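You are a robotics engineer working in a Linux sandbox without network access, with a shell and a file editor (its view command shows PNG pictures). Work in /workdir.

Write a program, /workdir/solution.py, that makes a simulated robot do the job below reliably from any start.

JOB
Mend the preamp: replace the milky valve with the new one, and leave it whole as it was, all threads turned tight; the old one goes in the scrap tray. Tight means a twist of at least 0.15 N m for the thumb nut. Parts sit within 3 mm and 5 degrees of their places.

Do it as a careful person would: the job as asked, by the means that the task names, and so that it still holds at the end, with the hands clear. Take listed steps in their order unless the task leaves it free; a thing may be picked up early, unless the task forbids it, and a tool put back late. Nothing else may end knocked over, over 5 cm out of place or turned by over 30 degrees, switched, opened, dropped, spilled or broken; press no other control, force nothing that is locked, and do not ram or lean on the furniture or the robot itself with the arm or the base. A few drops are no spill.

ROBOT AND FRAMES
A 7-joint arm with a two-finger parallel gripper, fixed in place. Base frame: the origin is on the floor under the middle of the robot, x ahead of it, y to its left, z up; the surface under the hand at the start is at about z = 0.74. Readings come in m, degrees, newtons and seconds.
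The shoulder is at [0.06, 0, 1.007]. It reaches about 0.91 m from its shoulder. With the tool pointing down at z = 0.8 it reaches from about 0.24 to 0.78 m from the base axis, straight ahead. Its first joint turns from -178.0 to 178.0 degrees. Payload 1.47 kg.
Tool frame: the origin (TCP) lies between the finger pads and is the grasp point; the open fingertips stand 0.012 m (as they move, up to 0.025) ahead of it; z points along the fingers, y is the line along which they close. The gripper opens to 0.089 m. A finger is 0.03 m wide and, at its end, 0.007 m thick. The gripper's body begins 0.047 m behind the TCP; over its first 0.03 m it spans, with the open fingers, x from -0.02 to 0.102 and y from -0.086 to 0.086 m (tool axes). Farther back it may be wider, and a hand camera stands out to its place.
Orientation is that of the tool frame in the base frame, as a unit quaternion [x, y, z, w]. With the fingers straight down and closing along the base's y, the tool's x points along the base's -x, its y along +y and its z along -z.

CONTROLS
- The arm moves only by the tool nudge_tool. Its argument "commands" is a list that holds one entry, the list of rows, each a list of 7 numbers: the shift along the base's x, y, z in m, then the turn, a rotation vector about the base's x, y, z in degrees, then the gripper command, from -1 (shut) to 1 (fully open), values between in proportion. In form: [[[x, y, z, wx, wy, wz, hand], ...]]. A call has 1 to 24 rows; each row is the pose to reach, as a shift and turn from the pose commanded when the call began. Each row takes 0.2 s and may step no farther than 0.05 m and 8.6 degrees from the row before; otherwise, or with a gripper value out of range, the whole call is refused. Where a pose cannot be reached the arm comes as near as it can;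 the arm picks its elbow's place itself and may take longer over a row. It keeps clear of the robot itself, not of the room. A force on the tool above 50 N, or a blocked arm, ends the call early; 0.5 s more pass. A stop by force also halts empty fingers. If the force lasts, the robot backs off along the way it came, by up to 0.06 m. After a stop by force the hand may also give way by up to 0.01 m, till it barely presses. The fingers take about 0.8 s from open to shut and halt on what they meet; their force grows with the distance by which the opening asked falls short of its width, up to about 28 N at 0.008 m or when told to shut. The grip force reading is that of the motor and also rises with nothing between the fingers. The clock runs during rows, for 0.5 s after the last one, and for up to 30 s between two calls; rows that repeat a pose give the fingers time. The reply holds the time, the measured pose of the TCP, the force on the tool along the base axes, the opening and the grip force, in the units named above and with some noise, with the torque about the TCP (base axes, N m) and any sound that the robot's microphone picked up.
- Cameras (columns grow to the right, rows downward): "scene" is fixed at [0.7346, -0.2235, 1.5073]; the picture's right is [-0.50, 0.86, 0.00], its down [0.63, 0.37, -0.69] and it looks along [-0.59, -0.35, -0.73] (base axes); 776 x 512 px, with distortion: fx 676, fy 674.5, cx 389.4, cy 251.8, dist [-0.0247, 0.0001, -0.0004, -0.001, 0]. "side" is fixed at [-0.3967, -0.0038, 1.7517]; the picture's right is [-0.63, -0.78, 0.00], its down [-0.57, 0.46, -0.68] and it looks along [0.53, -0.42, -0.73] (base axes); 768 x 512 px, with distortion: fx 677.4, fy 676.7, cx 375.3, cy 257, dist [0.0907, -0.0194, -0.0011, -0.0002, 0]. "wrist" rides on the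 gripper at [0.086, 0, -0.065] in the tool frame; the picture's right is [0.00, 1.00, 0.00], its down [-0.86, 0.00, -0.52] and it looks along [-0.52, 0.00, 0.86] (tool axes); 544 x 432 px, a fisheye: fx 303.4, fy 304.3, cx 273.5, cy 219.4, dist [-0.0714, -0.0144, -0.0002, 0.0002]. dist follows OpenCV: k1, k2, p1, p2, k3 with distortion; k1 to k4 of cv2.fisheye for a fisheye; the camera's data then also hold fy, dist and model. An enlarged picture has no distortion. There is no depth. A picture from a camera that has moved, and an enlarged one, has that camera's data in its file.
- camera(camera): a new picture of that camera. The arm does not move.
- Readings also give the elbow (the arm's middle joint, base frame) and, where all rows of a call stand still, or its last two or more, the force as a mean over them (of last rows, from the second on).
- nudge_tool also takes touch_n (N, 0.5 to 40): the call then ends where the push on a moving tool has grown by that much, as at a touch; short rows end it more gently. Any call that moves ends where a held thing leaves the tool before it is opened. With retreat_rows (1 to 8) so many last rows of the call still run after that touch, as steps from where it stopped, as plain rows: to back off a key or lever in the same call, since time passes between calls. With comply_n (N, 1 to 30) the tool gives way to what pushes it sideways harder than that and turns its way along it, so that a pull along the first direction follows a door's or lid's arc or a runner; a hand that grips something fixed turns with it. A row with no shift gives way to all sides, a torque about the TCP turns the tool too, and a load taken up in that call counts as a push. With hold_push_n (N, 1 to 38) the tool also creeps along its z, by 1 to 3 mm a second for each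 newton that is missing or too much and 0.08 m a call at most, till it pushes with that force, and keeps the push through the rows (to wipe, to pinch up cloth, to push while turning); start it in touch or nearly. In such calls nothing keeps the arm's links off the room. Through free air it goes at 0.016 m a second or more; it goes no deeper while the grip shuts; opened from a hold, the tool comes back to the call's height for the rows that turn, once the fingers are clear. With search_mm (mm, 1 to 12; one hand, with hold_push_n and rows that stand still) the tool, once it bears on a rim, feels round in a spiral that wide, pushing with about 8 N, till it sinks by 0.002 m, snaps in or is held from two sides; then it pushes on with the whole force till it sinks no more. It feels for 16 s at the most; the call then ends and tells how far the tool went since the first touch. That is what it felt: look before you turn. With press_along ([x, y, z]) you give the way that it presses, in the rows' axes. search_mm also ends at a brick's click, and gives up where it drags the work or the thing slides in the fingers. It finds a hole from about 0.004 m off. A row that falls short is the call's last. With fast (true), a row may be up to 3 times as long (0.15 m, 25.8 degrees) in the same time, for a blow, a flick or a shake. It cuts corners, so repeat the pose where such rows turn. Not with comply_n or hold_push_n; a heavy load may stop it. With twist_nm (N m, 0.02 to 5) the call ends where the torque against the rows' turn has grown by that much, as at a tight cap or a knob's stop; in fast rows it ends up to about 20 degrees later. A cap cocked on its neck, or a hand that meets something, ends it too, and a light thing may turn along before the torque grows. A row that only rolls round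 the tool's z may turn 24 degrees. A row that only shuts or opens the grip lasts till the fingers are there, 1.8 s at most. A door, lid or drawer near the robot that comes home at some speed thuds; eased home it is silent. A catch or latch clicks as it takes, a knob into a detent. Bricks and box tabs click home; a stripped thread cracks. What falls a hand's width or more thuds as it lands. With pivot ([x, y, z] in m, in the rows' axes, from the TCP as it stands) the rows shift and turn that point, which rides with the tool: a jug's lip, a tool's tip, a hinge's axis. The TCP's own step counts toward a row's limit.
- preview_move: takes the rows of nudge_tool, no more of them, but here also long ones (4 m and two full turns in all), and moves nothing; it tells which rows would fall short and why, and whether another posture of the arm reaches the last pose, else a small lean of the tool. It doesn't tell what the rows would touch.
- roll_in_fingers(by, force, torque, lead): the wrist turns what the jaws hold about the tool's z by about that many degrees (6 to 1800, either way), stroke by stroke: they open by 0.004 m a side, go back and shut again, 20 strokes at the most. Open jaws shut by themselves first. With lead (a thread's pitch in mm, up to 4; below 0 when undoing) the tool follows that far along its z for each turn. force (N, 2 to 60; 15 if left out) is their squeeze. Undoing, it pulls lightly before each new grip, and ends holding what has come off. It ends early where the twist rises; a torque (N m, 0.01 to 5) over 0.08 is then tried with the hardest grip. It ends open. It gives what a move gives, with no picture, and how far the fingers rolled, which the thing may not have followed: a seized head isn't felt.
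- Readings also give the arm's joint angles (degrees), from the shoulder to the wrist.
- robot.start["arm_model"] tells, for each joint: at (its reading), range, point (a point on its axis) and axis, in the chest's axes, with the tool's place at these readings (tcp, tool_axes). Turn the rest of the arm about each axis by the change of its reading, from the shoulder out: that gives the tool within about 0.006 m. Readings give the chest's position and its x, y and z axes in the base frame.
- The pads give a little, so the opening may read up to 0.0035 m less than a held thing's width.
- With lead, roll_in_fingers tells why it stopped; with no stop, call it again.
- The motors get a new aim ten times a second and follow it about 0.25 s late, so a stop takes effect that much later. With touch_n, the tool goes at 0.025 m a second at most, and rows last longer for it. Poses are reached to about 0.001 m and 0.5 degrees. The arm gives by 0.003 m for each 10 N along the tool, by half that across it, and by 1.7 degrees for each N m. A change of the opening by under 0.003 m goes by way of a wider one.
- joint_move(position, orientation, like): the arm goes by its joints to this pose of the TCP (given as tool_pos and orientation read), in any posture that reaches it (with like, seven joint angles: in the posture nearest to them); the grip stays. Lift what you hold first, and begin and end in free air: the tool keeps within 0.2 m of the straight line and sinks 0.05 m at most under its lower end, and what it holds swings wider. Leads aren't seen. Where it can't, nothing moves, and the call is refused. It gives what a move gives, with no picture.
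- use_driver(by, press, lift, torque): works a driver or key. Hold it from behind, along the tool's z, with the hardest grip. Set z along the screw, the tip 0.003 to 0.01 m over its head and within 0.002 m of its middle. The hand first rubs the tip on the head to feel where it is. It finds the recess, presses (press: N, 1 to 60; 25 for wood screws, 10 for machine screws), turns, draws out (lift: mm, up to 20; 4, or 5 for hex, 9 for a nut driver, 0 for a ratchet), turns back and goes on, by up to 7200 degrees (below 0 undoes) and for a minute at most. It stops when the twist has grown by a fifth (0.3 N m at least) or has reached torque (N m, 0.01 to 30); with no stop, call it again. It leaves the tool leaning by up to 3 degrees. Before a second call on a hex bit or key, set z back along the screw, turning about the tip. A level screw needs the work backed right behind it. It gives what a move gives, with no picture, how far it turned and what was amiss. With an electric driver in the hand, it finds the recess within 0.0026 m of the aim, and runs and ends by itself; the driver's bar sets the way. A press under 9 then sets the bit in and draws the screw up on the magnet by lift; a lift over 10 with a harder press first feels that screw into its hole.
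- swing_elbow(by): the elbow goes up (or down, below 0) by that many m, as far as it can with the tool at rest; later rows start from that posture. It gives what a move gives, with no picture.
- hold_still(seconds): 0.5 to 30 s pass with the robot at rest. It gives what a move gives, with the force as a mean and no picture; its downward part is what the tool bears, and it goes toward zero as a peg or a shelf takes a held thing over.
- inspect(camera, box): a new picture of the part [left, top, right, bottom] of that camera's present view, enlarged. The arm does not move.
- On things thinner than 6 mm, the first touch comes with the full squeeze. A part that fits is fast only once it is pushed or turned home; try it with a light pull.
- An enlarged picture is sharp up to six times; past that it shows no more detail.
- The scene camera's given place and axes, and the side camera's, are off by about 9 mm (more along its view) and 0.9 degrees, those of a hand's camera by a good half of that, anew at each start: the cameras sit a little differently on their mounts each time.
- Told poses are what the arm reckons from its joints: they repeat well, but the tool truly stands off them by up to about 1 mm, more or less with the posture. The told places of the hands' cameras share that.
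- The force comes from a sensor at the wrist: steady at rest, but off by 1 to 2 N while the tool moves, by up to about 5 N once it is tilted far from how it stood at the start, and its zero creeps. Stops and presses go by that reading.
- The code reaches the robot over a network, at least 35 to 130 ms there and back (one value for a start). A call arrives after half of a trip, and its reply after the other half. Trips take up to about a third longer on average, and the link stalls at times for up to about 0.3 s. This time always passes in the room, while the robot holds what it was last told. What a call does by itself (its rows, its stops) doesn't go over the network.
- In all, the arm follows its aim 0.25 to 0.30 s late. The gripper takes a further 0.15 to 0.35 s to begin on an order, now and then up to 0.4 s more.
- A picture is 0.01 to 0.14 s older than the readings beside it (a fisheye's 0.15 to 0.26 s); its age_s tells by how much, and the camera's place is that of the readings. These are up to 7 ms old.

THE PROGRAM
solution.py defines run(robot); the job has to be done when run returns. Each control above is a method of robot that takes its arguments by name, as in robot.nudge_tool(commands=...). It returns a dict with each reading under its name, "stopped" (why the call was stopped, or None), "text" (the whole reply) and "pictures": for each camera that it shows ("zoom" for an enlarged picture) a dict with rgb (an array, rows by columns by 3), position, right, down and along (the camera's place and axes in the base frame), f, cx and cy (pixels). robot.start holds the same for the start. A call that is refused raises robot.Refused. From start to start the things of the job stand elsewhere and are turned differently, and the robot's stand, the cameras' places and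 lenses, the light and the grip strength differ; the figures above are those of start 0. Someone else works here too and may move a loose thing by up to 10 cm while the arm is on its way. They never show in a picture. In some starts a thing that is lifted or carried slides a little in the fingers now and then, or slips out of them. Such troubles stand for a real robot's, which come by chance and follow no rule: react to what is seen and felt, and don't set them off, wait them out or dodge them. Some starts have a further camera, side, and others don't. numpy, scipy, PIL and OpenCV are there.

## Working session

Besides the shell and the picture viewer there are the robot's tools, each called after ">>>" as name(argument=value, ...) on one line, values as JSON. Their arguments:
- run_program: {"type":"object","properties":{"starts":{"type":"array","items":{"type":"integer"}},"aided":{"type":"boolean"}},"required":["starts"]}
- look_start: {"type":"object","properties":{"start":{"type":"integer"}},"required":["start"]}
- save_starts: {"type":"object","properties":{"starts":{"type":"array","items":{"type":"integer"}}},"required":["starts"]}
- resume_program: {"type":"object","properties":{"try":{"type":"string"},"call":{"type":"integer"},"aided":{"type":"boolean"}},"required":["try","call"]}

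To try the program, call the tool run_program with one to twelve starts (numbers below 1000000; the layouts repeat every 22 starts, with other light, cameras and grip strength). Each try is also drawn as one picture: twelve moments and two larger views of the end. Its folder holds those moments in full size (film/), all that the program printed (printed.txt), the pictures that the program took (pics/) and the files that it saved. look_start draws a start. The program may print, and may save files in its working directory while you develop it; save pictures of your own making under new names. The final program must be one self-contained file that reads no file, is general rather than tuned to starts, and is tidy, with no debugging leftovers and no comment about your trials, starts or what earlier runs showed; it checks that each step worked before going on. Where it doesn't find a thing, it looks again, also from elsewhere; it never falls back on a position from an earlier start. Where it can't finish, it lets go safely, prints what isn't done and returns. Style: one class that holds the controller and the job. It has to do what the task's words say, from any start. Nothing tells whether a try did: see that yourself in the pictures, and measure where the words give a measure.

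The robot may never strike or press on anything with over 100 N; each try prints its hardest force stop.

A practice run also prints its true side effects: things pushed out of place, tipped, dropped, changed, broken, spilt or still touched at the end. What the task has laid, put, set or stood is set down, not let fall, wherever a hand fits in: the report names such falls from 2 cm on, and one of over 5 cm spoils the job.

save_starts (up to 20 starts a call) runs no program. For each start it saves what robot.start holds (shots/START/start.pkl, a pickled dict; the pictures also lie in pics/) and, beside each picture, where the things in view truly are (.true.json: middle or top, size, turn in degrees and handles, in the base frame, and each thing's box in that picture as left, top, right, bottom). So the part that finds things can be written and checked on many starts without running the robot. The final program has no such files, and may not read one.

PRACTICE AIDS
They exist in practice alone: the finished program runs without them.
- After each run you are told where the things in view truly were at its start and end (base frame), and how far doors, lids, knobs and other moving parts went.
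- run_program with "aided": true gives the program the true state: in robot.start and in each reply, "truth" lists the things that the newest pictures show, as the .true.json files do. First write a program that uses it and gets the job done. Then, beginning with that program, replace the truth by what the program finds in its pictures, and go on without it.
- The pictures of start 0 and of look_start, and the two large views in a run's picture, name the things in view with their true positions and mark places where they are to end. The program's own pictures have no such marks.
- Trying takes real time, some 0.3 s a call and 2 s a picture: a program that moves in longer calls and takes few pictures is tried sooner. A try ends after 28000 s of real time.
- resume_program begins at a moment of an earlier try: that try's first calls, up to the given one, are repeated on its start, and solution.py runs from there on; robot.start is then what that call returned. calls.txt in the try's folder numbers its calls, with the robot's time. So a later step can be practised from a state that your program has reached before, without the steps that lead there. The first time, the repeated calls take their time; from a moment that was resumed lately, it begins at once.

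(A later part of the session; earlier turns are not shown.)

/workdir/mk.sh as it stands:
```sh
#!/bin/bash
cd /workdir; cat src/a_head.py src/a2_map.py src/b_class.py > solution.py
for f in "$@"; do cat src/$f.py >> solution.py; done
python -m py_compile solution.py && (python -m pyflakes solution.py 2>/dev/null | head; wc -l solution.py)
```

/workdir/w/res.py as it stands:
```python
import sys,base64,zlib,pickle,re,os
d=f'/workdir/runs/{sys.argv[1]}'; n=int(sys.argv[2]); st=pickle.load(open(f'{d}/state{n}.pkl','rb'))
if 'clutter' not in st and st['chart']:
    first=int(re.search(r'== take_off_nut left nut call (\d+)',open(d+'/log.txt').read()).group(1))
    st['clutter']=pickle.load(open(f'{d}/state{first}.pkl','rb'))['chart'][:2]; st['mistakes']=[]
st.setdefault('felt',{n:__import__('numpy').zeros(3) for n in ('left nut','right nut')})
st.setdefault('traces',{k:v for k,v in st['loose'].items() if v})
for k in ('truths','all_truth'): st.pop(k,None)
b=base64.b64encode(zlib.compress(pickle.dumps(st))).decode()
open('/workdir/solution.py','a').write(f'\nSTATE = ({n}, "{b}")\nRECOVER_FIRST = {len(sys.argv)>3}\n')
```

```bash
cd /workdir && cat src/a2_map.py; cat src/z_dev.py
```

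```text
def cylinder_points(radius, low, high, spacing, centre=(0, 0)):
    """Points on an upright cylinder and its two ends."""
    points = box_points((-radius, -radius, low), (radius, radius, high), spacing)
    points[:, :2] *= (np.abs(points[:, :2]).max(1) / (np.hypot(*points[:, :2].T) + 1e-9))[:, None]
    return points + [*centre, 0]


@functools.lru_cache(maxsize=None)
def part_points(name, spacing):
    """Points on a part, in its own frame."""
    if name in NUTS:
        return np.vstack([cylinder_points(NUT_RADIUS, -HEAD_HEIGHT, 0, spacing),
                          cylinder_points(COLLAR_RADIUS, -NUT_HEIGHT, -HEAD_HEIGHT, spacing)])
    if name == 'guard':
        return box_points((*np.negative(GUARD_HALF), -GUARD_HEIGHT), (*GUARD_HALF, 0), spacing)
    if name == 'tray':
        points = box_points((*np.negative(TRAY_HALF), 0), (*TRAY_HALF, TRAY_HEIGHT), spacing)
        return points[(np.abs(points[:, :2]) > np.subtract(TRAY_HALF, 0.004)).any(1)]
    if name == 'preamp':
        return np.vstack([box_points((-0.094, -0.035, BENCH), (0.094, 0.083, CHASSIS_TOP), spacing),
                          box_points((0.054, -0.053, BENCH), (0.074, -0.035, BENCH + 0.034), spacing),
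                          box_points((-0.074, 0.043, CHASSIS_TOP), (-0.016, 0.075, BENCH + 0.092), spacing),
                          cylinder_points(0.0125, CHASSIS_TOP, BENCH + 0.086, spacing, (0.05, 0.0625)),
                          *[cylinder_points(radius, CHASSIS_TOP, top, spacing, (side * x, 0)) for side in (-1, 1)
                            for radius, top, x in ((0.004, STUD_TOP, STUD_X), (0.018, SOCKET_TOP, SOCKET_X))]])
    return np.vstack([cylinder_points(0.01, 0, BASE_SPAN[0], spacing),
                      cylinder_points(BASE_RADIUS, BASE_SPAN[0], VALVE_LENGTH - 0.008, spacing),
                      cylinder_points(0.009, VALVE_LENGTH - 0.008, VALVE_LENGTH, spacing)])


def moved(pose, points):
    return np.asarray(points) @ pose[1].T + pose[0]


def apart(name, pose, other):
    """How far two poses put any point of a part from each other."""
    points = part_points(name, 0.02)
    return np.linalg.norm(moved(pose, points) - moved(other, points), axis=1).max()


def scan(views, frame):
    """What the views agree on at each cell and level of the map that lies in a frame."""
    layers = []
    for z in LEVELS:
        points = plane(frame[0], bearing(frame[1][:, 0]), MAP_LOW, MAP_HIGH, CELL, z)
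        pixels = [project(view, points) for view in views]
        values = {material: np.stack([sample(view[material], place) for view, place in zip(views, pixels)])
                  for material in ('wood', 'even wood', 'dark', 'white', 'brass', 'red', 'teal')}
        layer = {material: agreed(value, 0.25) for material, value in values.items()}
        layer['views'] = np.isfinite(values['wood']).sum(0)
        layer['solid'] = (values['wood'] > 0.7).sum(0) <= layer['views'] // 6
        layer['dim'] = (values['even wood'] > 0.7).sum(0) <= layer['views'] // 6
        layer['clear'] = (values['wood'] + values['red'] + values['teal'] > 0.7).sum(0) > layer['views'] // 6
        layer['wood'] = agreed(values['wood'], 0.5)
        layers.append(layer)
    return {key: np.array([layer[key] for layer in layers]) for key in layers[0]}


def relief(volume, known):
    """The height of what stands on each cell, leaving out the known cells and what lies before the bench.

    A thing counts as far up as it is unbroken; round a thin dark neck, a wider head counts too.
    Chrome mirrors the bench and is only dimmer: it counts where it is tall and stands alone.
    """
    def unbroken(filled):
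        return np.cumprod(ndimage.binary_dilation(filled, np.ones((1, 3, 3)), mask=np.roll(filled, 1, 0)), 0) > 0

    def top(filled):
        return np.where(filled, LEVELS[:, None, None] + 0.004, BENCH).max(0)

    wanted = ~known & ((np.cumsum(~volume['solid'][0], 0) > 0) | volume['solid'][0].all(0))
    solid = volume['solid'] & wanted
    standing = unbroken(solid)
    feet = ndimage.label(standing[1])[0]
    areas = np.bincount(feet.ravel())[feet] * CELL ** 2
    dark = solid & (volume['dark'] > 0.6) & (volume['views'] >= 2)
    necks = dark[6:9].all(0) & (areas < 0.006) & (feet > 0)
    heads = dark & ndimage.binary_dilation(necks, ndimage.iterate_structure(np.ones((3, 3)), 11))
    heights, chrome = top(standing | heads), top(unbroken(volume['dim'] & wanted))
    alone = (ndimage.maximum_filter(heights, 9) < BENCH + 0.04) & ~ndimage.maximum_filter(known, 5)
    return np.where(ndimage.binary_opening(alone & (chrome > BENCH + 0.04), np.ones((3, 3))), chrome, heights)


def template(name, lying=False):
    """How a part shows in a scan: groups of (material, points inside it), and points just outside."""
    def ring(radius, *heights):
        return np.array([turn('z', angle) @ [radius, 0, z] for z in heights for angle in range(0, 360, 60)])

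    if name in NUTS:
        return [('brass', ring(0.007, -0.004, -0.01))], np.vstack([ring(0.022, -0.008), ring(0.005, 0.024)])
    if name in ('guard', 'tray'):
        material, half, z = ('dark', GUARD_HALF, -0.004) if name == 'guard' else ('red', TRAY_HALF, 0.014)
        inner, outer = (rectangle(z * UP, np.add(half, gap), DARK, (6, 4))[:, :3] for gap in (-0.007, 0.009))
        return [(material, inner)], np.vstack([outer, inner + 0.024 * UP]) if lying else outer
    glass = 'dark' if name == 'new valve' else 'white'
    groups = [(glass, ring(0.003, 0.056 if glass == 'dark' else 0.066)), (glass, ring(0.005, 0.074))]
    if lying or glass == 'dark':
        groups.insert(0, ('dark', ring(0.007, 0.022)))
    return groups, np.vstack([ring(0.026, 0.022, 0.05, 0.074), ring(0.004, -0.012, 0.102)])


def resting_rotations(name, step):
    """The ways in which a part can rest on a level surface, at yaws so far apart."""
    yaws = [turn('z', yaw) for yaw in range(0, 360, step)]
    if name == 'tray':
        return yaws[:len(yaws) // 2]
    if name == 'guard':
        return ([yaw @ turn('x', roll) for roll in range(0, 360, 90) for yaw in yaws[:len(yaws) // 2]]
                + [yaw @ turn('y', 90) for yaw in yaws])
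    fallen = [yaw @ turn('y', angle) for angle in ((TIPPED, 90) if name in NUTS else (LYING,)) for yaw in yaws]
    return [np.eye(3)] + fallen + [turn('y', 180)] * (name in NUTS)


def candidates(volume, name, support, count):
    """The best matches of a part that rests at some height: (score, pose in the map's frame)."""
    def mean(material, points):
        points = points[points[:, 2] > support]
        levels = np.abs(points[:, 2:] - LEVELS).argmin(1)
        shifts = -np.round(points[:, 1::-1] / CELL).astype(int)
        return np.mean([np.roll(volume[material][level], shift, (0, 1)) for level, shift in zip(levels, shifts)], 0)

    def match(pose):
        groups, outside = template(name, lean(pose[1]) > 10)
        inside = np.prod([mean(material, moved(pose, points)) for material, points in groups], 0) ** (1 / len(groups))
        outside = moved(pose, outside)
        return inside * (1 - mean(groups[-1][0], outside)) ** 2 * (0.4 + 0.6 * mean('clear', outside))

    rotations = [np.eye(3)] if name in NUTS else resting_rotations(name, 10)
    propped = [turn('z', yaw) @ turn('y', angle) for yaw in range(0, 360, 15) for angle in PROPPED if 'valve' in name]
    poses = [resting_pose(name, rotation, support * UP) for rotation in rotations + propped]
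    scores = np.array([match(pose) * (1 if round(lean(pose[1]), 1) in (0, LYING) else 0.75) for pose in poses])
    found = []
    for row, column in peaks(scores.max(0), count, 0.02 / CELL):
        position, rotation = poses[scores[:, row, column].argmax()]
        position = position + [*(MAP_LOW + CELL * np.array([column, row])), 0]
        found.append((scores[:, row, column].max(), (position, rotation)))
    return found


def cells(frame, points):
    """The rows and columns of the map in a frame at which base-frame points lie."""
    local = np.clip(moved(invert(frame), points)[..., :2], MAP_LOW, MAP_HIGH)
    index = np.round((local - MAP_LOW) / CELL).astype(int)
    return index[..., 1], index[..., 0]


def match_preamp(views, centre, reach, shut=True):
    """The best match of the preamp near a point: by its teal chassis, and its guard and nuts or its transformer."""
    cell = 0.006

    def layer(material, z):
        return agreed(seen(views, material, plane(centre, 0, [-reach] * 2, [reach] * 2, cell, z)), 0.5)

    height, half, middle = (GUARD_TOP, (0.05, 0.022), (0, 0)) if shut else (BENCH + 0.085, (0.025, 0.012), TRANSFORMER)
    teal, dark, brass = layer('teal', CHASSIS_TOP), layer('dark', height), layer('brass', GUARD_TOP + NUT_HEIGHT)
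    best = 0.0, None
    for yaw in range(0, 360, 6):
        nuts = [average(brass, patch(cell, yaw, (0.016, 0.016), (side * STUD_X, 0), 0.016)) for side in (-1, 1)]
        chassis = average(teal, patch(cell, yaw, (0.095, 0.06), (0, 0.024)))
        score = (shut * np.minimum(*nuts) + 0.02) * (chassis + 0.02)
        score *= average(dark, patch(cell, yaw, half, middle)) + 0.02
        row, column = peaks(score, 1, 1)[0]
        if score[row, column] > best[0]:
            position = np.array([*(centre[:2] + cell * np.array([column, row]) - reach), 0])
            best = score[row, column], (position, turn('z', yaw))
    return best


def brass_middle(view, point):
    """The pixel in the middle of the brass that shows near a point; None unless all of that is in sight."""
    for reach in (0.03, 0.022, 0.022):
        points = plane(point, 0, [-reach] * 2, [reach] * 2, 0.002, point[2])
        brass = seen([view], 'brass', points)[0] * (np.linalg.norm(points - point, axis=2) < reach)
        if np.nansum(brass) < 40:
            return None
        point = np.nansum(points * brass[..., None], (0, 1)) / np.nansum(brass)
    return project(view, point) if np.isnan(brass).mean() < 0.15 else None


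def fit_nuts(views, preamp):
    """The preamp's pose and the change of the camera's mount that put both nuts where the views show them."""
    def unpack(state):
        return compose(preamp, (0.01 * state[:3] * [1, 1, 0], turn('z', 3 * state[2]))), 0.012 * state[3:]

    def misses(state):
        pose, mount = unpack(state)
        return np.concatenate([state] + [(project(view, moved(pose, head), mount) - pixel) / 2
                                         for view, head, pixel in sightings if pixel is not None])

    heads = [[side * STUD_X, 0, GUARD_TOP + NUT_HEIGHT - HEAD_HEIGHT / 2] for side in (-1, 1)]
    sightings = [(view, head, brass_middle(view, moved(preamp, head))) for view in views for head in heads]
    return unpack(optimize.least_squares(misses, np.zeros(9), loss='soft_l1').x)


def part_outline(name, eye, details):
    """A part's outline in its own frame; without details, only edges that have no close neighbours."""
    if 'nut' in name:
        return nut_outline(eye, details, -DARK if name == 'glaring nut' else BRASS)
    if name == 'guard':
        return guard_outline(details) if eye[2] > abs(eye[1]) / 2 else fence_outline(eye, details)
    if name == 'tray':
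        return tray_outline(eye)
    if name == 'socket':
        return socket_outline(eye, details)
    return valve_outline(eye, {'new valve': DARK, 'old valve': MILKY, 'held valve': None}[name])


def fit_part(views, name, pose, frame, spread, reaches):
    """Fits a part that may have shifted along and turned about the axes of a frame: its pose and quality."""
    inner, fits = compose(invert(frame), pose), []
    for shape in [name] + ['glaring nut'] * (name in NUTS):
        fitted = frame
        for details, stage in ((False, reaches[:-2]), (True, reaches[-2:])):
            fitted, quality, _ = fit_outline(
                views, lambda eye: placed(part_outline(shape, moved(invert(inner), eye), details), *inner),
                fitted, spread, stage)
        fits.append((compose(fitted, inner), quality))
        if quality > 0.8:
            break
    return max(fits, key=lambda fit: fit[1])


def valve_likeness(views, name, tips, axes):
    """How well the shades in some views match the base, middle, dome and surroundings of each of many valves."""
    sums = []
    for view in views:
        sight = unit((tips + VALVE_LENGTH / 2 * axes).mean(0) - view['position'])
        across = unit(np.cross(sight, view['axes'][:, 1]))
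        rays = unit(sight + plane((0, 0), 0, [-0.5] * 2, [0.5] * 2, 0.02, 0) @ [across, np.cross(sight, across), sight])
        shades = np.array([seen([view], key, view['position'] + rays)[0] for key in ('wood', 'dark', 'white', 'light')])
        rays, (wood, dark, white, light) = rays[np.isfinite(shades[0])], shades[:, np.isfinite(shades[0])]
        black = dark * (1 + ramp(light, -0.9, -1.5)) / 2
        wanted, neck = (black, (1 - black) * (1 - 0.7 * wood), white, 1 - white), 0.057
        if name == 'new valve':
            wanted, neck = (black, 1.5 * dark - black, black, 1 - 0.7 * dark), 0.071
        # Each ray's nearest approach to each axis, and from that where it enters a cylinder round the axis.
        height = ((view['position'] - tips) * axes).sum(1, keepdims=True)
        radial, slope = view['position'] - tips - height * axes, axes @ rays.T
        way = -radial @ rays.T / (1.000001 - slope ** 2)
        miss, height = (radial ** 2).sum(1, keepdims=True) + way * (radial @ rays.T), height + slope * way
        hits = []
        for radius, middle, half in ((0.021, 0.0465, 0.0425), (0.015, 0.046, 0.034)):
            depth = slope * np.sqrt(np.maximum(radius ** 2 - miss, 0) / (1.000001 - slope ** 2))
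            hits.append((miss < radius ** 2) & (np.abs(height - middle) < half + np.abs(depth)))
        section = np.where(hits[1], np.searchsorted([BASE_SPAN[1], neck], height - depth), 4 - hits[0])
        sums.append([((section == index) @ shade, (section == index).sum(1)) for index, shade in enumerate(wanted)])
    total, count = np.sum(sums, 0).transpose(1, 0, 2)
    return np.prod(total / (count + 10), 0)


def search_valve(views, name, point, chance):
    """The pose of a valve that rests near a point of a level surface, by a random search on its shades."""
    def ranked(states):
        yaws, leans = np.radians(states[:, 2:].T)
        axes = np.stack([np.sin(leans) * np.cos(yaws), np.sin(leans) * np.sin(yaws), np.cos(leans)], 1)
        lowest = (part_points(name, 0.01) @ axes.T).min(0)
        tips = point + np.column_stack([states[:, :2] - VALVE_LENGTH / 2 * axes[:, :2], -lowest])
        return states[np.argsort(-valve_likeness(views, name, tips, axes) * (10 + np.isin(states[:, 3], (0, LYING))))]

    states = np.column_stack([chance.normal(0, 0.012, (3000, 2)), chance.uniform(0, 360, 3000),
                              chance.choice([0, LYING, LYING, LYING, *PROPPED], 3000)])
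    for scale in (1, 1, 0.7, 0.5, 0.3, 0.2):
        best = ranked(states)[:40]
        spread = scale * np.array([[0.005, 0.005, 12, 10 * (angle not in (0, LYING))] for angle in best[:, 3]])
< truncated lines 267-304 >
...k) / 2)] - np.sign(facing) * 6.8


def stripe_error(view, seat):
    """The angle from the socket's red mark to the stripe of the valve in it, seen from the front; None if not seen."""
    angles, offsets = np.arange(-50, 50.1, 0.5), []
    for weights, radius, span in ((DARK, STRIPE_RADIUS, STRIPE_SPAN), ((1, -1, 0), 0.0183, (0.003, 0.011))):
        profile = np.nan_to_num(round_valve(view, view['balanced'] @ np.float32(weights), seat, radius, span, angles))
        ridge = ndimage.white_tophat(profile, 45, mode='nearest')
        if ridge.max() < 8:
            return None
        near = np.abs(angles - angles[ndimage.uniform_filter1d(ridge, 21).argmax()]) < 12
        offsets.append(radius * np.average(angles[near], weights=ramp(ridge[near] / ridge[near].max(), 0.4, 0.7)))
    return (offsets[0] - offsets[1]) / STRIPE_RADIUS


def lying_grasp(pose, along, half, pitch, side=0):
    """A grasp over a lying part, so far along it; the hand leans toward its top unless half is 180."""
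    rotation = Rotation.from_rotvec(side * pose[1][:, 2], degrees=True).as_matrix()
    rotation = rotation @ tool_down(bearing(pose[1][:, 2]) + half, pitch)
    corner = rotation @ [-0.015 * np.sign(pitch), 0, FINGERTIP]
    return moved(pose, along * UP) - 0.012 * UP - corner, rotation


def nut_grasps(pose):
    """Grasps across a nut's head, near the middle of the pads or their corners; of a lying nut, also by its ends."""
    head, axis = moved(pose, -HEAD_HEIGHT / 2 * UP), bearing(pose[1][:, 2])
    headings = (axis, axis + 180) if 10 < lean(pose[1]) < 170 else range(0, 360, 10)
    ways = [(0, head, heading) for heading in headings]
    if 60 < lean(pose[1]) < 120:
        ways += [(3, middle_of(NUTS[0], pose), axis + side) for side in (-90, 90)]
    depth = NUT_GRIP + HEAD_HEIGHT / 2
    for (cost, middle, heading), pitch in itertools.product(ways, (0, -20, 20, TIPPED, 50, 60)):
        rotation = tool_down(heading, pitch)
        for x, z in itertools.product((0, -0.007, 0.007, -0.012), (depth, depth + 0.0025, depth + 0.0047)):
            yield cost + abs(x) / 0.01 + (z - depth) / 0.005, (middle - rotation @ [x, 0, z], rotation)


def guard_grasps(pose):
    """Grasps of the guard from above; of a fallen one rather aslant at one end, to swing it by a quarter turn."""
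    ways = [(abs(x) / 0.03 + z / 0.01, x, z, 0) for x in (0, -0.02, 0.02, -0.04, 0.04) for z in (0.004, 0.012)]
    if lean(pose[1]) > 45:
        rolls = (0,) if abs(pose[1][2, 0]) > 0.7 else (90, 180, 270)
        rotation = min((pose[1] @ turn('x', roll) for roll in rolls), key=lean)
        pose = middle_of('guard', pose) + GUARD_HEIGHT / 2 * rotation[:, 2], rotation
        ways = ([(0, 0.06, -0.004, pitch) for pitch in (45, 60)] + [(0.3, 0.05, -0.004, pitch) for pitch in (45, 60)]
                + [(2, 0.065, -0.004, 90)] + [(2 + cost, x, z - 0.008, 0) for cost, x, z, _ in ways])
    return [(cost, compose(turned(pose, half), (np.array([x, 0, z]), tool_down(0, pitch))))
            for cost, x, z, pitch in ways for half in (0, 180)]


def grasps(name, pose):
    """The tool poses in which a resting part can be gripped, each after a cost for a poorer hold."""
    if name in NUTS:
        return list(nut_grasps(pose))
    if name == 'guard':
        return guard_grasps(pose)
    if lean(pose[1]) < 10:
        return [(0, (moved(pose, VALVE_GRIP * UP), tool_down(bearing(pose[1][:, 0]) + heading, pitch)))
                for heading in range(0, 360, 4) for pitch in (0, -10, 10, -20, 20, -30, 30)]
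    return [(abs(along - 0.05) / 0.04 + abs(side) / 30, lying_grasp(pose, along, half, pitch, side))
            for along in (0.052, 0.044, 0.06, 0.036, 0.068, 0.028, 0.02) for half in (0, 180)
            for pitch in range(-20, 61, 10) for side in (0, -15, 15)]


def next_grasp(name, pose):
    """A grasp by which a fallen part, once it is set down in a pose, can be righted further."""
    if name == 'guard':
        return max((grasp for cost, grasp in guard_grasps(pose) if not cost), key=lambda grasp: grasp[0][2])
    return raised(lying_grasp(pose, middle_of(name)[2], 0, 55), 0.003)


def least_lean(name, in_hand):
    """The least lean at which a held part can be set down so that it settles, with the hand off the bench."""
    leans, spare = ((0, 10, 20, 90, 100, 110, 180), -0.002) if name in NUTS else ((0, LYING), 0.01)
    rotation, hand = FINGERS_DOWN @ in_hand[1], moved(invert(in_hand), hand_points(width_of(name) + 0.02))
    for angle in leans:
        upward = leaning(rotation, angle)[2]
        height = (hand @ upward).min() - (part_points(name, 0.004) @ upward).min()
        if abs(lean(rotation) - angle) < 61 and height > spare:
            return angle
    return leans[-1]


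def set_down_rotations(name, in_hand):
    """The rotation in which a held part is set down, as near to upright as may be, and that in which it settles."""
    rotation = FINGERS_DOWN @ in_hand[1]
    if name == 'guard':
        axes = np.vstack([np.eye(3), -np.eye(3)])
        upward = rotation @ axes[np.argmax(axes @ rotation[2] * [1.3, 1, 2.7, 1.3, 1, 1])]
        return 2 * [Rotation.align_vectors([UP], [upward])[0].as_matrix() @ rotation]
    angle = least_lean(name, in_hand)
    settled = min((0, 90 if name in NUTS else LYING, 180), key=lambda rest: abs(rest - angle))
    return leaning(rotation, angle), leaning(rotation, settled)


def suits_righting(name, grasp, pose):
    """The merit of a grasp of a fallen part: the nearer to upright it can then be set down, the better."""
    if name == 'guard' or lean(pose[1]) <= 10:
        return 0
    in_hand = compose(invert(grasp), pose)
    angle = least_lean(name, in_hand)
    gain = lean(pose[1]) - angle
    return gain / 20 - (lean(FINGERS_DOWN @ in_hand[1]) - angle) ** 2 / 3000 if gain >= 10 else 0


def on_tray_floor(tray, rotation):
    """A valve of that rotation in the tray's frame, placed so that it lies in the middle once it has swung flat."""
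    depth = (part_points('old valve', 0.004) @ rotation.T)[:, 2].min()
    return compose(tray, ((TRAY_FLOOR - depth) * UP - unit(rotation[:, 2] * [1, 1, 0]) * VALVE_LENGTH / 2, rotation))


def middle_of(name, pose=(0 * UP, np.eye(3))):
    """The middle of a part that is in some pose."""
    heights = part_points(name, 0.02)[:, 2]
    return moved(pose, (heights.min() + heights.max()) / 2 * UP)


def resting_pose(name, rotation, point):
    """The pose in which a part of that rotation rests with its middle over a point of a level surface."""
    lowest = (part_points(name, 0.004) @ rotation[2]).min()
    return point - [*(rotation @ middle_of(name))[:2], lowest], rotation


def width_of(name, in_hand=np.eye(3)):
    """A part's width between the fingers, at some rotation in the hand."""
    if 'valve' in name:
        return 2 * VALVE_RADIUS
    height, half = (NUT_HEIGHT, NUT_RADIUS) if name in NUTS else (GUARD_HEIGHT, GUARD_HALF[1])
    return height if abs(in_hand[1, 2]) > 0.7 else 2 * half


# ---------------------------------------------------------------- development only
import pickle, time, traceback, functools
np.set_printoptions(suppress=True, linewidth=250, precision=4)
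LOG = open('log.txt', 'w', buffering=1)
TRUE_NAME = {'old valve': 'milky valve', 'good valve': 'valve', 'guard': 'valve guard', 'tray': 'scrap tray', 'left nut': 'thumb nut', 'right nut': 'thumb nut'}
CENTRE = {'guard': -0.0245, 'left nut': -0.008, 'right nut': -0.008, 'tray': 0.014}
DEV = None
def log(*a): print(f"{DEV.readings.get('clock', 0):6.1f}", '  ' * DEV.depth, *a, file=LOG)
def mm(v): return '(' + ','.join(f'{x * 1e3:.1f}' for x in v) + ')'

class Spy:
    def __init__(s, robot): s.r = robot; s.start = robot.start; s.Refused = robot.Refused; s.truth = robot.start.get('truth', []); s.n = 0
    def __getattr__(s, name):
        def call(**kw):
            o = getattr(s.r, name)(**kw); s.n += 1
            if 'truth' in o: s.truth = o['truth']
            extra = [l for l in o['text'].split('\n') if l and not l.startswith(('clock', 'tool_pos', 'orient', 'ft_f', 'mean f', 'moment', 'opening', 'grip_f', 'joint', 'elbow', 'chest'))]
            if name not in ('camera', 'inspect') and (extra or o['stopped']): log('!', s.n, {k: v for k, v in kw.items() if k.endswith(('_n', '_nm', '_mm'))}, 'z', o['tool_pos'][2], 'F', o['ft_force'], ' | '.join(extra)[:260])
            return o
        return call

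class Dev(Mender):
    depth = 0; shots = 0
    def err(s, name, pose):
        if pose is None: return 'None'
        c = moved(pose, CENTRE.get(name, 0.0425) * UP); loc = moved(invert(s.preamp), c)
        ts = [t for t in s.robot.truth if t['name'] == TRUE_NAME.get(name, name) and 'centre' in t]
        o = f'at {mm(loc)} lean {lean(pose[1]):.1f}'
        if ts:
            t = min(ts, key=lambda t: np.linalg.norm(c - t['centre']))
            o += f" err {mm(c - t['centre'])} tilt {t['tilt']} yaw {wrap(bearing(pose[1][:, 0]) + 90 * ('valve' in name) - t['yaw']):.0f}"
        return o
    def look(s, *a, **k):
        v = Mender.look(s, *a, **k); s.shots += 1; v['n'] = s.shots
        if SAVE: pickle.dump(({k: x for k, x in v.items() if k in ('rgb', 'position', 'axes', 'f', 'fy', 'cx', 'cy', 'dist', 'model', 'bench')} | {'hidden': np.isnan(v['wood'])}, {k: x for k, x in s.readings.items() if k != 'pictures'}, s.robot.truth, s.preamp), open(f'v{s.shots:03d}.pkl', 'wb'))
        return v
    def make_chart(s, views):
        Mender.make_chart(s, views)
        for n, p in s.loose.items(): log('chart', n, s.err(n, p))
        log('preamp', s.err('guard', s.seat('guard')), 'mount', mm(s.mount[0]))
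        im = cv2.applyColorMap(np.clip((s.chart[1] - BENCH) / 0.29 * 255, 0, 255).astype(np.uint8), cv2.COLORMAP_TURBO); im[(s.chart[1] == BENCH) & ~s.chart[2]] = 128
        cv2.imwrite(f'map{s.shots:03d}.png', im[::-1])
    def fit_preamp(s, views, *a, **k):
        p, q = Mender.fit_preamp(s, views, *a, **k); log(f"fit_preamp v{views[-1]['n']} q{q:.2f} stray {apart('guard', p, s.preamp) * 1e3:.1f}"); return p, q
    def locate(s, name, *a, **k):
        p = Mender.locate(s, name, *a, **k); log('located', name, s.err(name, p)); return p
    def check_hand(s):
        before = s.in_hand; v = Mender.check_hand(s)
        log('in hand', s.held, 'change', mm(s.in_hand[0] - before[0]), s.err(s.held, compose(s.pose, s.in_hand))); return v
    def lower(s, target, force):
        g = Mender.lower(s, target, force); log(f'lower gap {g * 1e3:.1f} push {s.push:.1f}'); return g
    def choose_grasp(s, name, pose, *a):
        g = Mender.choose_grasp(s, name, pose, *a)
        log(f'grasp {name} h {wrap(heading_of(g[1]) - bearing(s.preamp[1][:, 0])):.0f} lean {lean(g[1] @ FINGERS_DOWN):.0f} room {s.room_for_hand([g], name)[0] * 1e3:.0f} arm', np.round(arm_posture(*g), 2)); return g
    def choose_way_into(s, *a):
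        p = Mender.choose_way_into(s, *a); g = s.swing(p)
        log(f'way lean {lean(p[0][1]):.0f} dome {wrap(bearing(p[0][1][:, 2]) - bearing(s.preamp[1][:, 0])):.0f} h {wrap(heading_of(g[0][1]) - bearing(s.preamp[1][:, 0])):.0f} tilt {tilt_of(g[0]):.0f} room', s.room_for_hand(g[::11], s.held, 'tray'), np.round(arm_posture(*g[0]), 2)); return p
    def let_go(s, *a):
        log('let go at', s.pose[0], 'F', s.readings['ft_force'], 'grip', s.readings['grip_force'], s.readings['opening']); Mender.let_go(s, *a)
    def free_place(s, *a):
        p = Mender.free_place(s, *a); g = s.tool_for(p)
        log(f'place {s.held} {mm(moved(invert(s.preamp), p[0]))} h {wrap(heading_of(g[1]) - bearing(s.preamp[1][:, 0])):.0f} room {s.room_for_hand([g], s.held)[0] * 1e3:.0f} arm', np.round(arm_posture(*g), 2)); return p
    def twist(s, angle, *a, **k):
        r = Mender.twist(s, angle, *a, **k); s.moments.append(s.readings['moment'][2])
        if a: log(f"twist {angle:.0f} z {s.pose[0][2]:.4f} F {s.readings['ft_force']} push {s.push} M {s.readings['moment'][2]} j {s.readings['joint angles'][2]} {s.roll}")
        return r
    def draw_up(s, steps, limit):
        z = s.pose[0][2]; r = Mender.draw_up(s, steps, limit); log('draw_up', r, f'{(s.pose[0][2] - z) * 1e3:.1f}', s.pushes[-len(steps) - (not r):]); return r
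    pushes = []
    def wind_back(s, name, roll, h):
        f = s.felt[name]; r = Mender.wind_back(s, name, roll, h)
        log(f"wind {roll:.0f} F", s.readings['ft_force'], 'off', mm((s.pose[0] - s.seat(name)[0] - f)[:2]), 'felt', mm(s.felt[name][:2]), 'open', s.readings['opening']); return r
    def nudge(s, rows, **k):
        r = Mender.nudge(s, rows, **k); s.pushes.append(s.push); return r
    def tighten(s, name, h):
        s.moments = []; t = Mender.tighten(s, name, h); log(f'tighten {t:.3f} grip', s.readings['grip_force'], s.moments); return t
    moments = []
    def attempt(s, step, *a, **k):
        @functools.wraps(step)
        def go(*a):
            log('==', step.__name__, *a, 'call', s.robot.n)
            pickle.dump({k: v for k, v in s.__dict__.items() if k not in ('robot', 'fields')}, open(f'state{s.robot.n}.pkl', 'wb'))
            try: step(*a)
            except Exception as e: log('SETBACK', repr(e), [f.name for f in traceback.extract_tb(e.__traceback__)][1:], 'call', s.robot.n, 'view', s.shots); raise
        if step == s.move: return Mender.attempt(s, step, *a, **k)
        return Mender.attempt(s, go, *a, **k) if s.readings['clock'] < LIMIT or step == s.stand_clear else False
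_fit_part, _with_stripe = fit_part, with_stripe
def fit_part(views, name, pose, *a):
    p, q = _fit_part(views, name, pose, *a); log(f"fit {name} v{views[-1]['n']} q{q:.2f} moved {mm(p[0] - pose[0])}")
    if SAVE: pickle.dump((name, [v['n'] for v in views], pose, a, p, q), open(f"f{views[-1]['n']:03d}_{name.replace(' ', '')}.pkl", 'wb'))
    return p, q
def with_stripe(views, pose):
    p = _with_stripe(views, pose); log(f"stripe v{views[-1]['n']}", p and f'turn {wrap(bearing(p[1][:, 0]) - bearing(pose[1][:, 0])):.0f} ' + DEV.err('new valve', p)); return p

_stripe_angle, _stripe_error = stripe_angle, stripe_error
def stripe_angle(view, pose):
    a = _stripe_angle(view, pose); log(f"stripe_angle v{view['n']}", a is not None and f'{a:.1f} ' + DEV.err('new valve', turned(pose, a))); return a
def stripe_error(view, pose):
    a = _stripe_error(view, pose); log(f"stripe_error v{view['n']}", a, DEV.err('new valve', pose)); return a
SAVE, LIMIT = True, 1600
MOST_SETBACKS = 7
def run(robot):
    global DEV
    t = time.time()
    if STATE:
        import base64, zlib
        DEV = Dev.__new__(Dev); DEV.__dict__.update(pickle.loads(zlib.decompress(base64.b64decode(STATE[1])))); DEV.robot = Spy(robot); DEV.fields = {};  DEV.robot.n = STATE[0]
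    else: DEV = Dev(Spy(robot))
    try:
        if STATE and RECOVER_FIRST: DEV.attempt(DEV.recover)
        DEV.run()
    except Exception as e: log(traceback.format_exc()); print('CRASH', repr(e), traceback.extract_tb(e.__traceback__)[-1].name)
    print('clock', DEV.readings['clock'], 'real', round(time.time() - t), 'looks', DEV.shots)
STATE = None
```

```bash
cd /workdir && sed -n 262,630p src/b_class.py
```

```text
        clutter = np.full(volume['solid'].shape[1:], BENCH)
        if self.clutter:
            grid = plane(self.preamp[0], self.yaw, MAP_LOW, MAP_HIGH, CELL, BENCH)
            clutter = self.clutter[1][cells(self.clutter[0], grid)]
        for name in NUTS:
            if name in self.fitted - self.done and not self.is_seated(name, views):
                self.note_loose(name, self.seat(name))
        for name in list(self.loose):
            last = self.traces.get(name)
            by_seat = last and name in self.seats and np.linalg.norm((last[0] - self.seat(name)[0])[:2]) < 0.02
            if not (by_seat and self.is_seated(name, views)):
                self.loose[name] = self.pick_out(volume, name, self.with_parts(self.preamp, clutter, name))
            elif name == 'guard':       # it may rest askew on the tips of the studs
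                self.loose[name] = raised(self.seat(name), 0.006)
            else:
                self.note_fitted(name)
        known = ndimage.binary_fill_holes(self.with_parts(self.preamp, 0 * clutter) > 0)
        known = ndimage.binary_erosion(ndimage.binary_dilation(known, iterations=6), iterations=3)
        heights = relief(volume, known & (clutter < BENCH + 0.05))
        self.chart = self.preamp, heights, (heights == BENCH) & (volume['wood'][0] > 0.6) & ~known
        self.clutter = self.clutter or self.chart[:2]
        self.fields = {}

    def is_seated(self, name, views):
        """Whether a part shows in its seat."""
        return all(agreed(seen(views, material, moved(self.seat(name), points)[None]), 0.4).mean() > 0.5
                   for material, points in template(name)[0][-2:])

    def surface_at(self, x, y):
        """The height of what a small part would rest on, at a place in the preamp's frame."""
        if 'guard' in self.fitted and abs(x) < GUARD_HALF[0] and abs(y) < GUARD_HALF[1]:
            return GUARD_TOP
        return CHASSIS_TOP if abs(x) < 0.095 and abs(y - 0.024) < 0.06 else BENCH

    def pick_out(self, volume, name, others):
        """The likeliest pose of a loose part in a scan, given the heights of other things; None if there is none."""
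        last, found = self.traces.get(name), []
        supports = (BENCH, CHASSIS_TOP, GUARD_TOP)[:3 if name in NUTS else 1 + ('valve' in name and last is not None)]
        core = middle_of(name) + 0.5 * (part_points(name, 0.01) - middle_of(name))
        for support in supports:
            for score, local in candidates(volume, name, support, 16):
                if score > 0.25 and self.surface_at(*middle_of(name, local)[:2]) == support:
                    pose = compose(self.preamp, local)
                    points, middle = moved(pose, core), middle_of(name, pose)
                    taken = np.mean(others[cells(self.preamp, points)] > points[:, 2])
                    doubt = sum(who == name and np.linalg.norm(middle - where) < 0.015 for who, where in self.mistakes)
                    away = middle - middle_of(name, last) if last else middle_of(name, local) / 2
                    found.append((score * (1 - taken) ** 2 * 0.6 ** doubt - np.linalg.norm(away[:2]), pose))
        if not found:
            return None
        pose = max(found, key=lambda entry: entry[0])[1]
        if name == 'guard' and last is not None and pose[1][:, 0] @ last[1][:, 0] < 0:
            return turned(pose, 180)
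        return pose

    def locate(self, name, views, reach=0.012):
        """Finds the exact pose of a loose part near where it is thought to rest, though it may rest otherwise."""
        def fit(guess, tumbled=False):
            lying = 10 < lean(guess[1]) < 170
            spread = (0.004, 10, 10, 10) if tumbled else (0.0005, 0, 0, 10 * (lying or name in ('guard', 'tray')))
            return fit_part(views, name, guess, (middle_of(name, guess), np.eye(3)), (reach / 2, reach / 2, *spread),
                            (reach, reach / 2, 0.003, 0.002, 0.0012))

        def best(present, guesses, margin=0.1, tumbled=False):
            other = max((fit(guess, tumbled) for guess in guesses), key=lambda entry: entry[1])
            return other if other[1] > present[1] + margin else present

        pose = self.loose[name]
        under = np.array([*middle_of(name, pose)[:2], moved(pose, part_points(name, 0.004))[:, 2].min()])
        result = fit(pose)
        if name in NUTS and result[1] < 0.8:
            result = best(result, [resting_pose(name, rotation, under) for rotation in resting_rotations(name, 30)])
        if name == 'guard' and result[1] < 0.8:
            rolled = [resting_pose(name, pose[1] @ turn('x', roll), under) for roll in range(0, 360, 30)]
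            result = best(result, rolled[3::3] + [compose(pose, (-APRON * UP, turn('x', 180)))])
            tipped = [(result[0][0], result[0][1] @ turn('y', angle)) for angle in (-5, 5)]
            result = best(result, rolled + tipped, tumbled=True)
        if 'valve' in name and len(views) > 1 and result[1] < 0.85:
            guesses = [result[0], search_valve(views, name, under, self.chance)]
            guesses += [end_for_end(guess) for guess in guesses if abs(lean(guess[1]) - 90) < 10]
            result = best(result, guesses[1:], margin=0)
            result = best(result, [result[0]], tumbled=True)
        if result[1] < (0.4 if 'valve' in name else 0.6):
            self.mistakes.append((name, middle_of(name, pose)))
            raise RuntimeError(f'the {name} is not where it was thought to be')
        self.note_loose(name, result[0])
        return result[0]

    def check_hand(self):
        """Measures how the held part sits in the fingers; returns the view."""
        name, pose = self.held, compose(self.pose, self.in_hand)
        if name == 'guard':
            view, spread = self.look(at_hand=True), (0.005, 0.0003, 0.003, 0.3, 4, 0.5)
        elif name in NUTS:
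            view, spread = self.look(pose[0], 0.025, True), (0.002, 0.0002, 0.0007, 0, 1, 0)
        else:
            view, spread = self.look(moved(pose, 0.025 * UP), 0.04, True), (0.002, 0.001, 0.002, 0.3, 3, 0)
        reaches = (0.012,) * (name == 'guard') + (0.006, 0.003, 0.0015, 0.0008)
        shape, slides = 'held valve' if 'valve' in name else name, (0, 0.007, 0.014) if name == 'guard' else (0,)
        found, quality = max((fit_part([view], shape, raised(pose, -slide), self.pose, spread, reaches)
                              for slide in slides), key=lambda fit: fit[1])
        if quality > 0.35:
            self.in_hand = compose(invert(self.pose), found)
        return view

    # Planning

    def seat(self, name):
        return compose(self.preamp, self.seats[name])

    def note_fitted(self, name):
        del self.loose[name]
        self.fitted.add(name)

    def note_loose(self, name, pose):
        self.fitted.discard(name)
        self.loose[name] = self.traces[name] = pose

    def parts(self):
        """The poses of all parts that are known and not in the hand."""
        parts = {'preamp': self.preamp, **{name: self.seat(name) for name in sorted(self.fitted)}, **self.loose}
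        return {name: pose for name, pose in parts.items() if pose is not None}

    def with_parts(self, frame, heights, without=None):
        """A map of heights in a frame, with the known parts added to it."""
        heights = heights.copy()
        for name, pose in self.parts().items():
            if name != without:
                points = moved(pose, part_points(name, 0.0025))
                np.maximum.at(heights, cells(frame, points), points[:, 2])
        return heights

    def obstacles(self, without=None):
        """The distances to the nearest thing on the bench, and over the bench to the end of its bare part."""
        frame, heights, bare = self.chart
        key = tuple((name, *np.round(moved(pose, 0.03 * np.eye(3)).ravel() / CELL))
                    for name, pose in self.parts().items() if name != without)
        if key not in self.fields:
            heights = self.with_parts(frame, heights, without)
            free = (BENCH + CELL * np.arange(1, 90))[:, None, None] > heights + CELL / 2
            bare = np.pad(bare & (heights == BENCH), 1)
            self.fields = {key: (ndimage.distance_transform_edt(free) * CELL,
                                 ndimage.distance_transform_edt(bare)[1:-1, 1:-1] * CELL)}
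        return self.fields[key]

    def room(self, poses, points, without=None):
        """For each pose, how far the points that ride with it stay from the things on the bench."""
        if self.chart is None:
            return np.ones(len(poses))
        field = self.obstacles(without)[0]
        cloud = np.array([moved(pose, points) for pose in poses])
        levels = np.clip(np.round((cloud[..., 2] - BENCH) / CELL).astype(int) - 1, 0, len(field) - 1)
        return field[(levels, *cells(self.chart[0], cloud))].min(1)

    def clear_level(self, pose, points, floor):
        """How far a pose must be raised for the points that ride with it to be above a floor and have room."""
        level = floor - moved(pose, points)[:, 2].min()
        while level < CRUISE and self.room([within_reach(raised(pose, level))], points)[0] < 0.02:
            level += 0.01
        return level

    def room_for_hand(self, poses, name, without=None):
        """The room round the hand at each pose, with its fingers off a part; -1 where it cannot get down there."""
        points = hand_points(width_of(name) + 0.02)
        positions, rotations = map(np.array, zip(*poses))
        feasible = (reachable(positions, rotations) & reachable(positions + HOVER * UP, rotations)
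                    & (positions[:, 2] + (rotations[:, 2] @ points.T).min(1) > BENCH + 0.001))
        return np.where(feasible, self.room(poses, points, without or name), -1)

    def can_grip(self, name):
        return self.room_for_hand([grasp for _, grasp in grasps(name, self.loose[name])], name).max() >= 0.004

    def choose_grasp(self, name, pose, merit=None):
        """The grasp with the best hold, room and further merit, out of those that have room enough."""
        costs, options = zip(*grasps(name, pose))
        scores = [(merit(grasp, pose) if merit else 0) - cost - tilt_of(grasp) / 60 + min(space, 0.025) / 0.025
                  - abs(roll_for(grasp) - self.roll) / 1500 + self.chance.uniform(0, 0.02) if space >= 0.004 else -99
                  for cost, grasp, space in zip(costs, options, self.room_for_hand(options, name))]
        require(max(scores) > -99, f'there is no room to grip the {name}')
        return options[int(np.argmax(scores))]

    def free_place(self, rotation):
        """A pose for the held part, in any yaw, on bare bench: near by, but well away from other things."""
        name, frame, spare = self.held, self.chart[0], self.obstacles()[1]
        points = plane(frame[0], bearing(frame[1][:, 0]), (-0.3, -0.24), (0.3, 0.16), 0.02, BENCH).reshape(-1, 3)
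        points = points[spare[cells(frame, points)] > 0.025]
        require(len(points), 'there is no bare place on the bench')
        hand = moved(self.tool_for(resting_pose(name, rotation, 0 * UP)), hand_points(width_of(name) + 0.02))
        lift = max(0, 0.002 - hand[:, 2].min()) * UP
        poses = [resting_pose(name, turn('z', yaw) @ rotation, lift) for yaw in range(0, 360, 15)]
        options = [(pose[0] + point, pose[1]) for pose in poses for point in points]
        shape, wanted = part_points(name, 0.02), 0.1 if 'valve' in name else 0.05
        cloud = np.array([moved(pose, shape) for pose in options])
        space, middle = spare[cells(frame, cloud)].min(1), cloud.mean(1)
        tools = [self.tool_for(pose) for pose in options]
        stacked = tuple(map(np.array, zip(*tools)))
        rolls = roll_for(stacked)
        scores = (2 * np.minimum(space, wanted) / wanted - 99 * ((space < 0.012) | ~reachable(*stacked))
                  - np.linalg.norm((middle - self.pose[0])[:, :2], axis=1) + self.chance.uniform(0, 0.03, len(options))
                  - 3 * ramp(np.abs(np.linalg.norm((middle - SHOULDER)[:, :2], axis=1) - 0.46), 0.1, 0.25)
                  - np.abs(rolls - self.roll) / 1000 - ramp(np.abs(rolls), 130, 200))
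        if self.loose.get('new valve'):
            scores -= ramp(np.linalg.norm(cloud - self.loose['new valve'][0], axis=2).min(1), 0.16, 0.05)
        best = np.argsort(-scores)[:1200]
        room = self.room_for_hand([tools[index] for index in best], name)
        if name != 'old valve' and lean(rotation) > 45 and (name == 'guard' or lean(rotation) < 135):
            again = compose(invert(poses[0]), next_grasp(name, poses[0]))
            room = np.minimum(room, self.room_for_hand([compose(options[index], again) for index in best], name))
        scores = scores[best] + np.minimum(room, 0.04) / 0.04 - 99 * (room < 0.004)
        require(scores.max() > -50, f'there is no room to put the {name} down')
        return options[best[scores.argmax()]]

    def tool_for(self, pose):
        """The tool pose that puts the held part in a pose."""
        return compose(pose, invert(self.in_hand))

    def swing(self, poses):
        """The tool poses, all turned alike, in which the held valve pivots through some poses over the tray's floor."""
        position, rotation = self.tool_for(poses[0])
        pivot = moved(invert(self.in_hand), PAD * UP)
        least = BENCH + TRAY_FLOOR + 0.003 - (hand_points(2 * VALVE_RADIUS) @ rotation[2]).min()
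        way = [position + moved(pose, pivot) - moved(poses[0], pivot) for pose in poses]
        return [(np.array([x, y, max(z, least)]), rotation) for x, y, z in way]

    def choose_way_into(self, tray):
        """The poses of the held valve from leaning on the tray's floor to lying along it, with room for the hand."""
        standing = leaning(FINGERS_DOWN @ self.in_hand[1], 0)
        options = [[on_tray_floor(tray, turn('z', yaw) @ turn('y', side * angle) @ standing)
                    for angle in np.linspace(first, LYING, 12)]
                   for yaw in (90, 270) for side in (-1, 1) for first in (15, 25, 35, 50, LYING)]
        scores = []
        for poses in options:
            tools = self.swing(poses)
            room = self.room_for_hand(tools[::11], self.held, 'tray').min()
            scores.append(min(room, 0.02) / 0.02 - 99 * (room < 0.004) - abs(roll_for(tools[0]) - self.roll) / 1500
                          - max(tilt_of(tools[0]), 30) / 20 + min(lean(poses[0][1]), 35) / 15)
        require(max(scores) > -50, 'there is no room for the hand at the tray')
        return options[int(np.argmax(scores))]

    # Handling

    def grip(self, name, pose):
        """Shuts the fingers on a part that is in a pose."""
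        self.set_fingers(0)
        position, rotation = compose(invert(self.pose), pose)
        require(abs(self.readings['opening'] - width_of(name, rotation)) < 0.005, f'the fingers missed the {name}')
        self.held, self.in_hand = name, (position - middle_of(name, (position, rotation)) * [0, 1, 0], rotation)
        self.fitted.discard(name)
        self.loose.pop(name, None)

    def release(self):
        """Notes that the held part is loose where it is; returns its name."""
        name, self.held = self.held, None
        self.note_loose(name, compose(self.pose, self.in_hand))
        return name

    def let_go(self, gap=0.016):
        """Opens the fingers little by little, so that they flick nothing, and draws them up and away."""
        name = self.release()
        for step in (-0.0037, -0.0002, 0.0038, gap) if 'valve' in name else (0.003, gap):
            if width_of(name) + step > self.opening + 0.003:
                self.set_fingers(width_of(name) + step)
        self.move(raised(self.pose, HOVER), 0.02)

    def reach_down(self, grasp):
        for _ in range(2):
            self.move(grasp, 0.02, touch_n=5)
            if self.pose[0][2] < grasp[0][2] + 0.002:
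                return
        raise RuntimeError('the fingers met something on their way down')

    def make_room(self, name):
        """Where a loose part cannot be gripped, puts its nearest neighbour aside that can."""
        if not self.can_grip(name):
            points = moved(self.loose[name], part_points(name, 0.02))
            gaps = {other: np.linalg.norm(moved(pose, part_points(other, 0.02))[:, None] - points, axis=2).min()
                    for other, pose in self.loose.items()
                    if pose and other not in (*self.done, 'tray') and self.can_grip(other)}
            if gaps and min(gaps.values()) < 0.08:
                self.put_aside(min(gaps, key=gaps.get))

    def pick_up(self, name, merit=None):
        """Takes a loose part, watching it while the hand closes in."""
        require(self.loose[name], f'the {name} was not found')
        for height in (HOVER, 0.04, 0.04, 0.04):
            self.make_room(name)
            self.opening, expected = width_of(name) + 0.02, self.loose[name]
            grasp = self.choose_grasp(name, expected, merit)
            self.travel(raised(grasp, height))
            found = self.locate(name, [self.look()])
            if height < HOVER and apart(name, found, expected) < 0.005:
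                self.reach_down(compose(found, compose(invert(expected), grasp)))
                self.grip(name, found)
                self.move(raised(self.pose, 0.02), 0.01)
                return
        raise RuntimeError(f'the {name} does not keep still')

    def pick_upright(self, name):
        """Takes a loose part from straight above, after righting it if it has fallen over."""
        for _ in range(5):
            self.pick_up(name, functools.partial(suits_righting, name))
            if lean(FINGERS_DOWN @ self.in_hand[1]) < 3:
                return
            self.park()
        raise RuntimeError(f'the {name} cannot be gripped upright')

    def lower(self, target, force):
        """Lowers the held part toward a pose till it bears; returns how far above the pose that is."""
        goal, gaps = self.tool_for(raised(target, -0.006)), [1.0]
        for _ in range(4):
            stopped = self.move(goal, 0.0015, touch_n=force)
            gaps.append(self.gap_to(target))
            if not stopped:
                self.shift(self.pose[0][2] - goal[0][2])
            if not stopped or gaps[-1] < 0.001 or gaps[-1] > gaps[-2] - 0.0005:
                break
        return gaps[-1]

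    def gap_to(self, target):
        return compose(self.pose, self.in_hand)[0][2] - target[0][2]

    def bring_down(self, target):
        """Carries the held part to a resting pose and lets it bear there, gently."""
        self.travel(self.tool_for(raised(target, 0.035)))
        self.check_hand()
        self.move(self.tool_for(raised(target, 0.02)))
        self.move(self.tool_for(raised(target, 0.008)), 0.004, touch_n=3)
        require(self.lower(target, 3) < 0.009, f'the {self.held} met something on its way down')

    def park(self):
        """Sets the held part down on a free place of the bench."""
        name = self.held
        rotation, settled = set_down_rotations(name, self.in_hand)
        target = self.free_place(rotation)
        self.bring_down(target)
        self.let_go()
        under = np.array([*middle_of(name, self.loose[name])[:2], BENCH])
        self.note_loose(name, resting_pose(name, target[1] @ rotation.T @ settled, under))

    def lay_in_tray(self):
        """Rests the held valve aslant on the tray's floor, and lets it swing flat between loosened fingers."""
        name, tray = self.held, self.loose['tray']
        poses = self.choose_way_into(tray)
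        self.travel(self.tool_for(raised(poses[0], 0.06)))
        change = compose(self.locate('tray', [self.look()]), invert(tray))
        poses = [compose(change, pose) for pose in poses]
        self.bring_down(poses[0])
        if lean(poses[0][1]) < 80:
            self.set_fingers(width_of(name) - 0.0037)
            self.follow(self.swing(poses)[1:], touch_n=15)
        self.let_go(0.01)
        self.note_loose(name, poses[-1])

    def over_seat(self, name, grasp):
        """Goes down round a fitted part with open fingers, after a look that the preamp has not moved."""
        self.opening = width_of(name) + 0.016
        self.travel(raised(grasp, HOVER))
        self.confirm_preamp(self.look())
        self.move(raised(grasp, 0.04))
        self.reach_down(grasp)

    def nut_grasp(self, name, roll):
        position = self.seat(name)[0] + self.felt[name] + NUT_GRIP * UP
        return position, tool_down(180 + bearing(position - SHOULDER) - roll)

    def take_out(self, name, grasp, steps, limit):
        """Grips a fitted part and draws it up out of its seat."""
        self.over_seat(name, grasp)
        self.grip(name, self.seat(name))
```

```bash
cd /workdir && ./mk.sh z_dev x_right && python w/res.py 045_start1 205 r && tail -c 200 solution.py | cut -c1-100
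```

```text
2037 solution.py
4Ivk3V8ZP5C39yNvehex+uTdaU70zl/mMK8ib/7mRnpAxaeuf/q1T//m6K7AwykZAbe/Rsuav+oQK/EFWrbp1b3dTSZxpGfshqnt
RECOVER_FIRST = True
```

>>> resume_program(try="045_start1", call=205, aided=true)

```text
start 1: the program ran to its end; ended at 532 s after 107 calls; force stops 0; side effects: none; picture: runs/046_start1/film.png
truly, at the start (base frame, m): valve guard middle [0.566, -0.291, 0.859], turned -135.0 degrees; thumb nut middle [0.614, -0.243, 0.892], turned -135.0 degrees; thumb nut middle [0.518, -0.339, 0.892], turned -135.0 degrees; valve middle [0.585, -0.272, 0.828], turned -135.0 degrees; new valve middle [0.43, -0.33, 0.755], turned 158.0 degrees; milky valve middle [0.548, -0.309, 0.828], turned -135.0 degrees; scrap tray top [0.716, -0.174, 0.744], turned -162.0 degrees; pop shield middle [0.357, -0.541, 0.869], turned -85.0 degrees; valve holder middle [0.431, -0.234, 0.751], turned -112.0 degrees; preamp gain knob middle [0.491, -0.306, 0.764], turned to -140.0 degrees (shut -140.0, open 140.0); valve preamp middle [0.583, -0.308, 0.817], turned -135.0 degrees; stand stem middle [0.272, -0.499, 0.78], turned -135.0 degrees; shield holder middle [0.357, -0.541, 0.752], turned -85.0 degrees
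truly, at the end (base frame, m): valve guard middle [0.199, -0.347, 0.764], turned -165.0 degrees; thumb nut middle [0.581, -0.107, 0.748], turned -60.0 degrees; thumb nut middle [0.481, -0.121, 0.748], turned -59.0 degrees; valve middle [0.585, -0.272, 0.828], turned -135.0 degrees; new valve middle [0.43, -0.33, 0.755], turned 158.0 degrees; milky valve middle [0.548, -0.309, 0.828], turned -135.0 degrees; scrap tray top [0.716, -0.174, 0.744], turned -162.0 degrees; pop shield middle [0.357, -0.541, 0.869], turned -85.0 degrees; stand stem middle [0.272, -0.499, 0.78], turned -135.0 degrees
truly, parts that move: preamp gain knob turns from -140 (shut) to 140 (open) degrees: -140 at the start, -140 to -140 on the way, -140 at the end; red power switch turns from -14 (shut) to 14 (open) degrees: -14 at the start, -14 to -14 on the way, -14 at the end; desktop synth cutoff knob turns from -140 (shut) to 140 (open) degrees: 75 at the start, 75 to 75 on the way, 75 at the end; desktop synth volume knob turns from -140 (shut) to 140 (open) degrees: -60 at the start, -60 to -60 on the way, -60 at the end
The preamp is mended.
clock 532.3 real 193 looks 52
```

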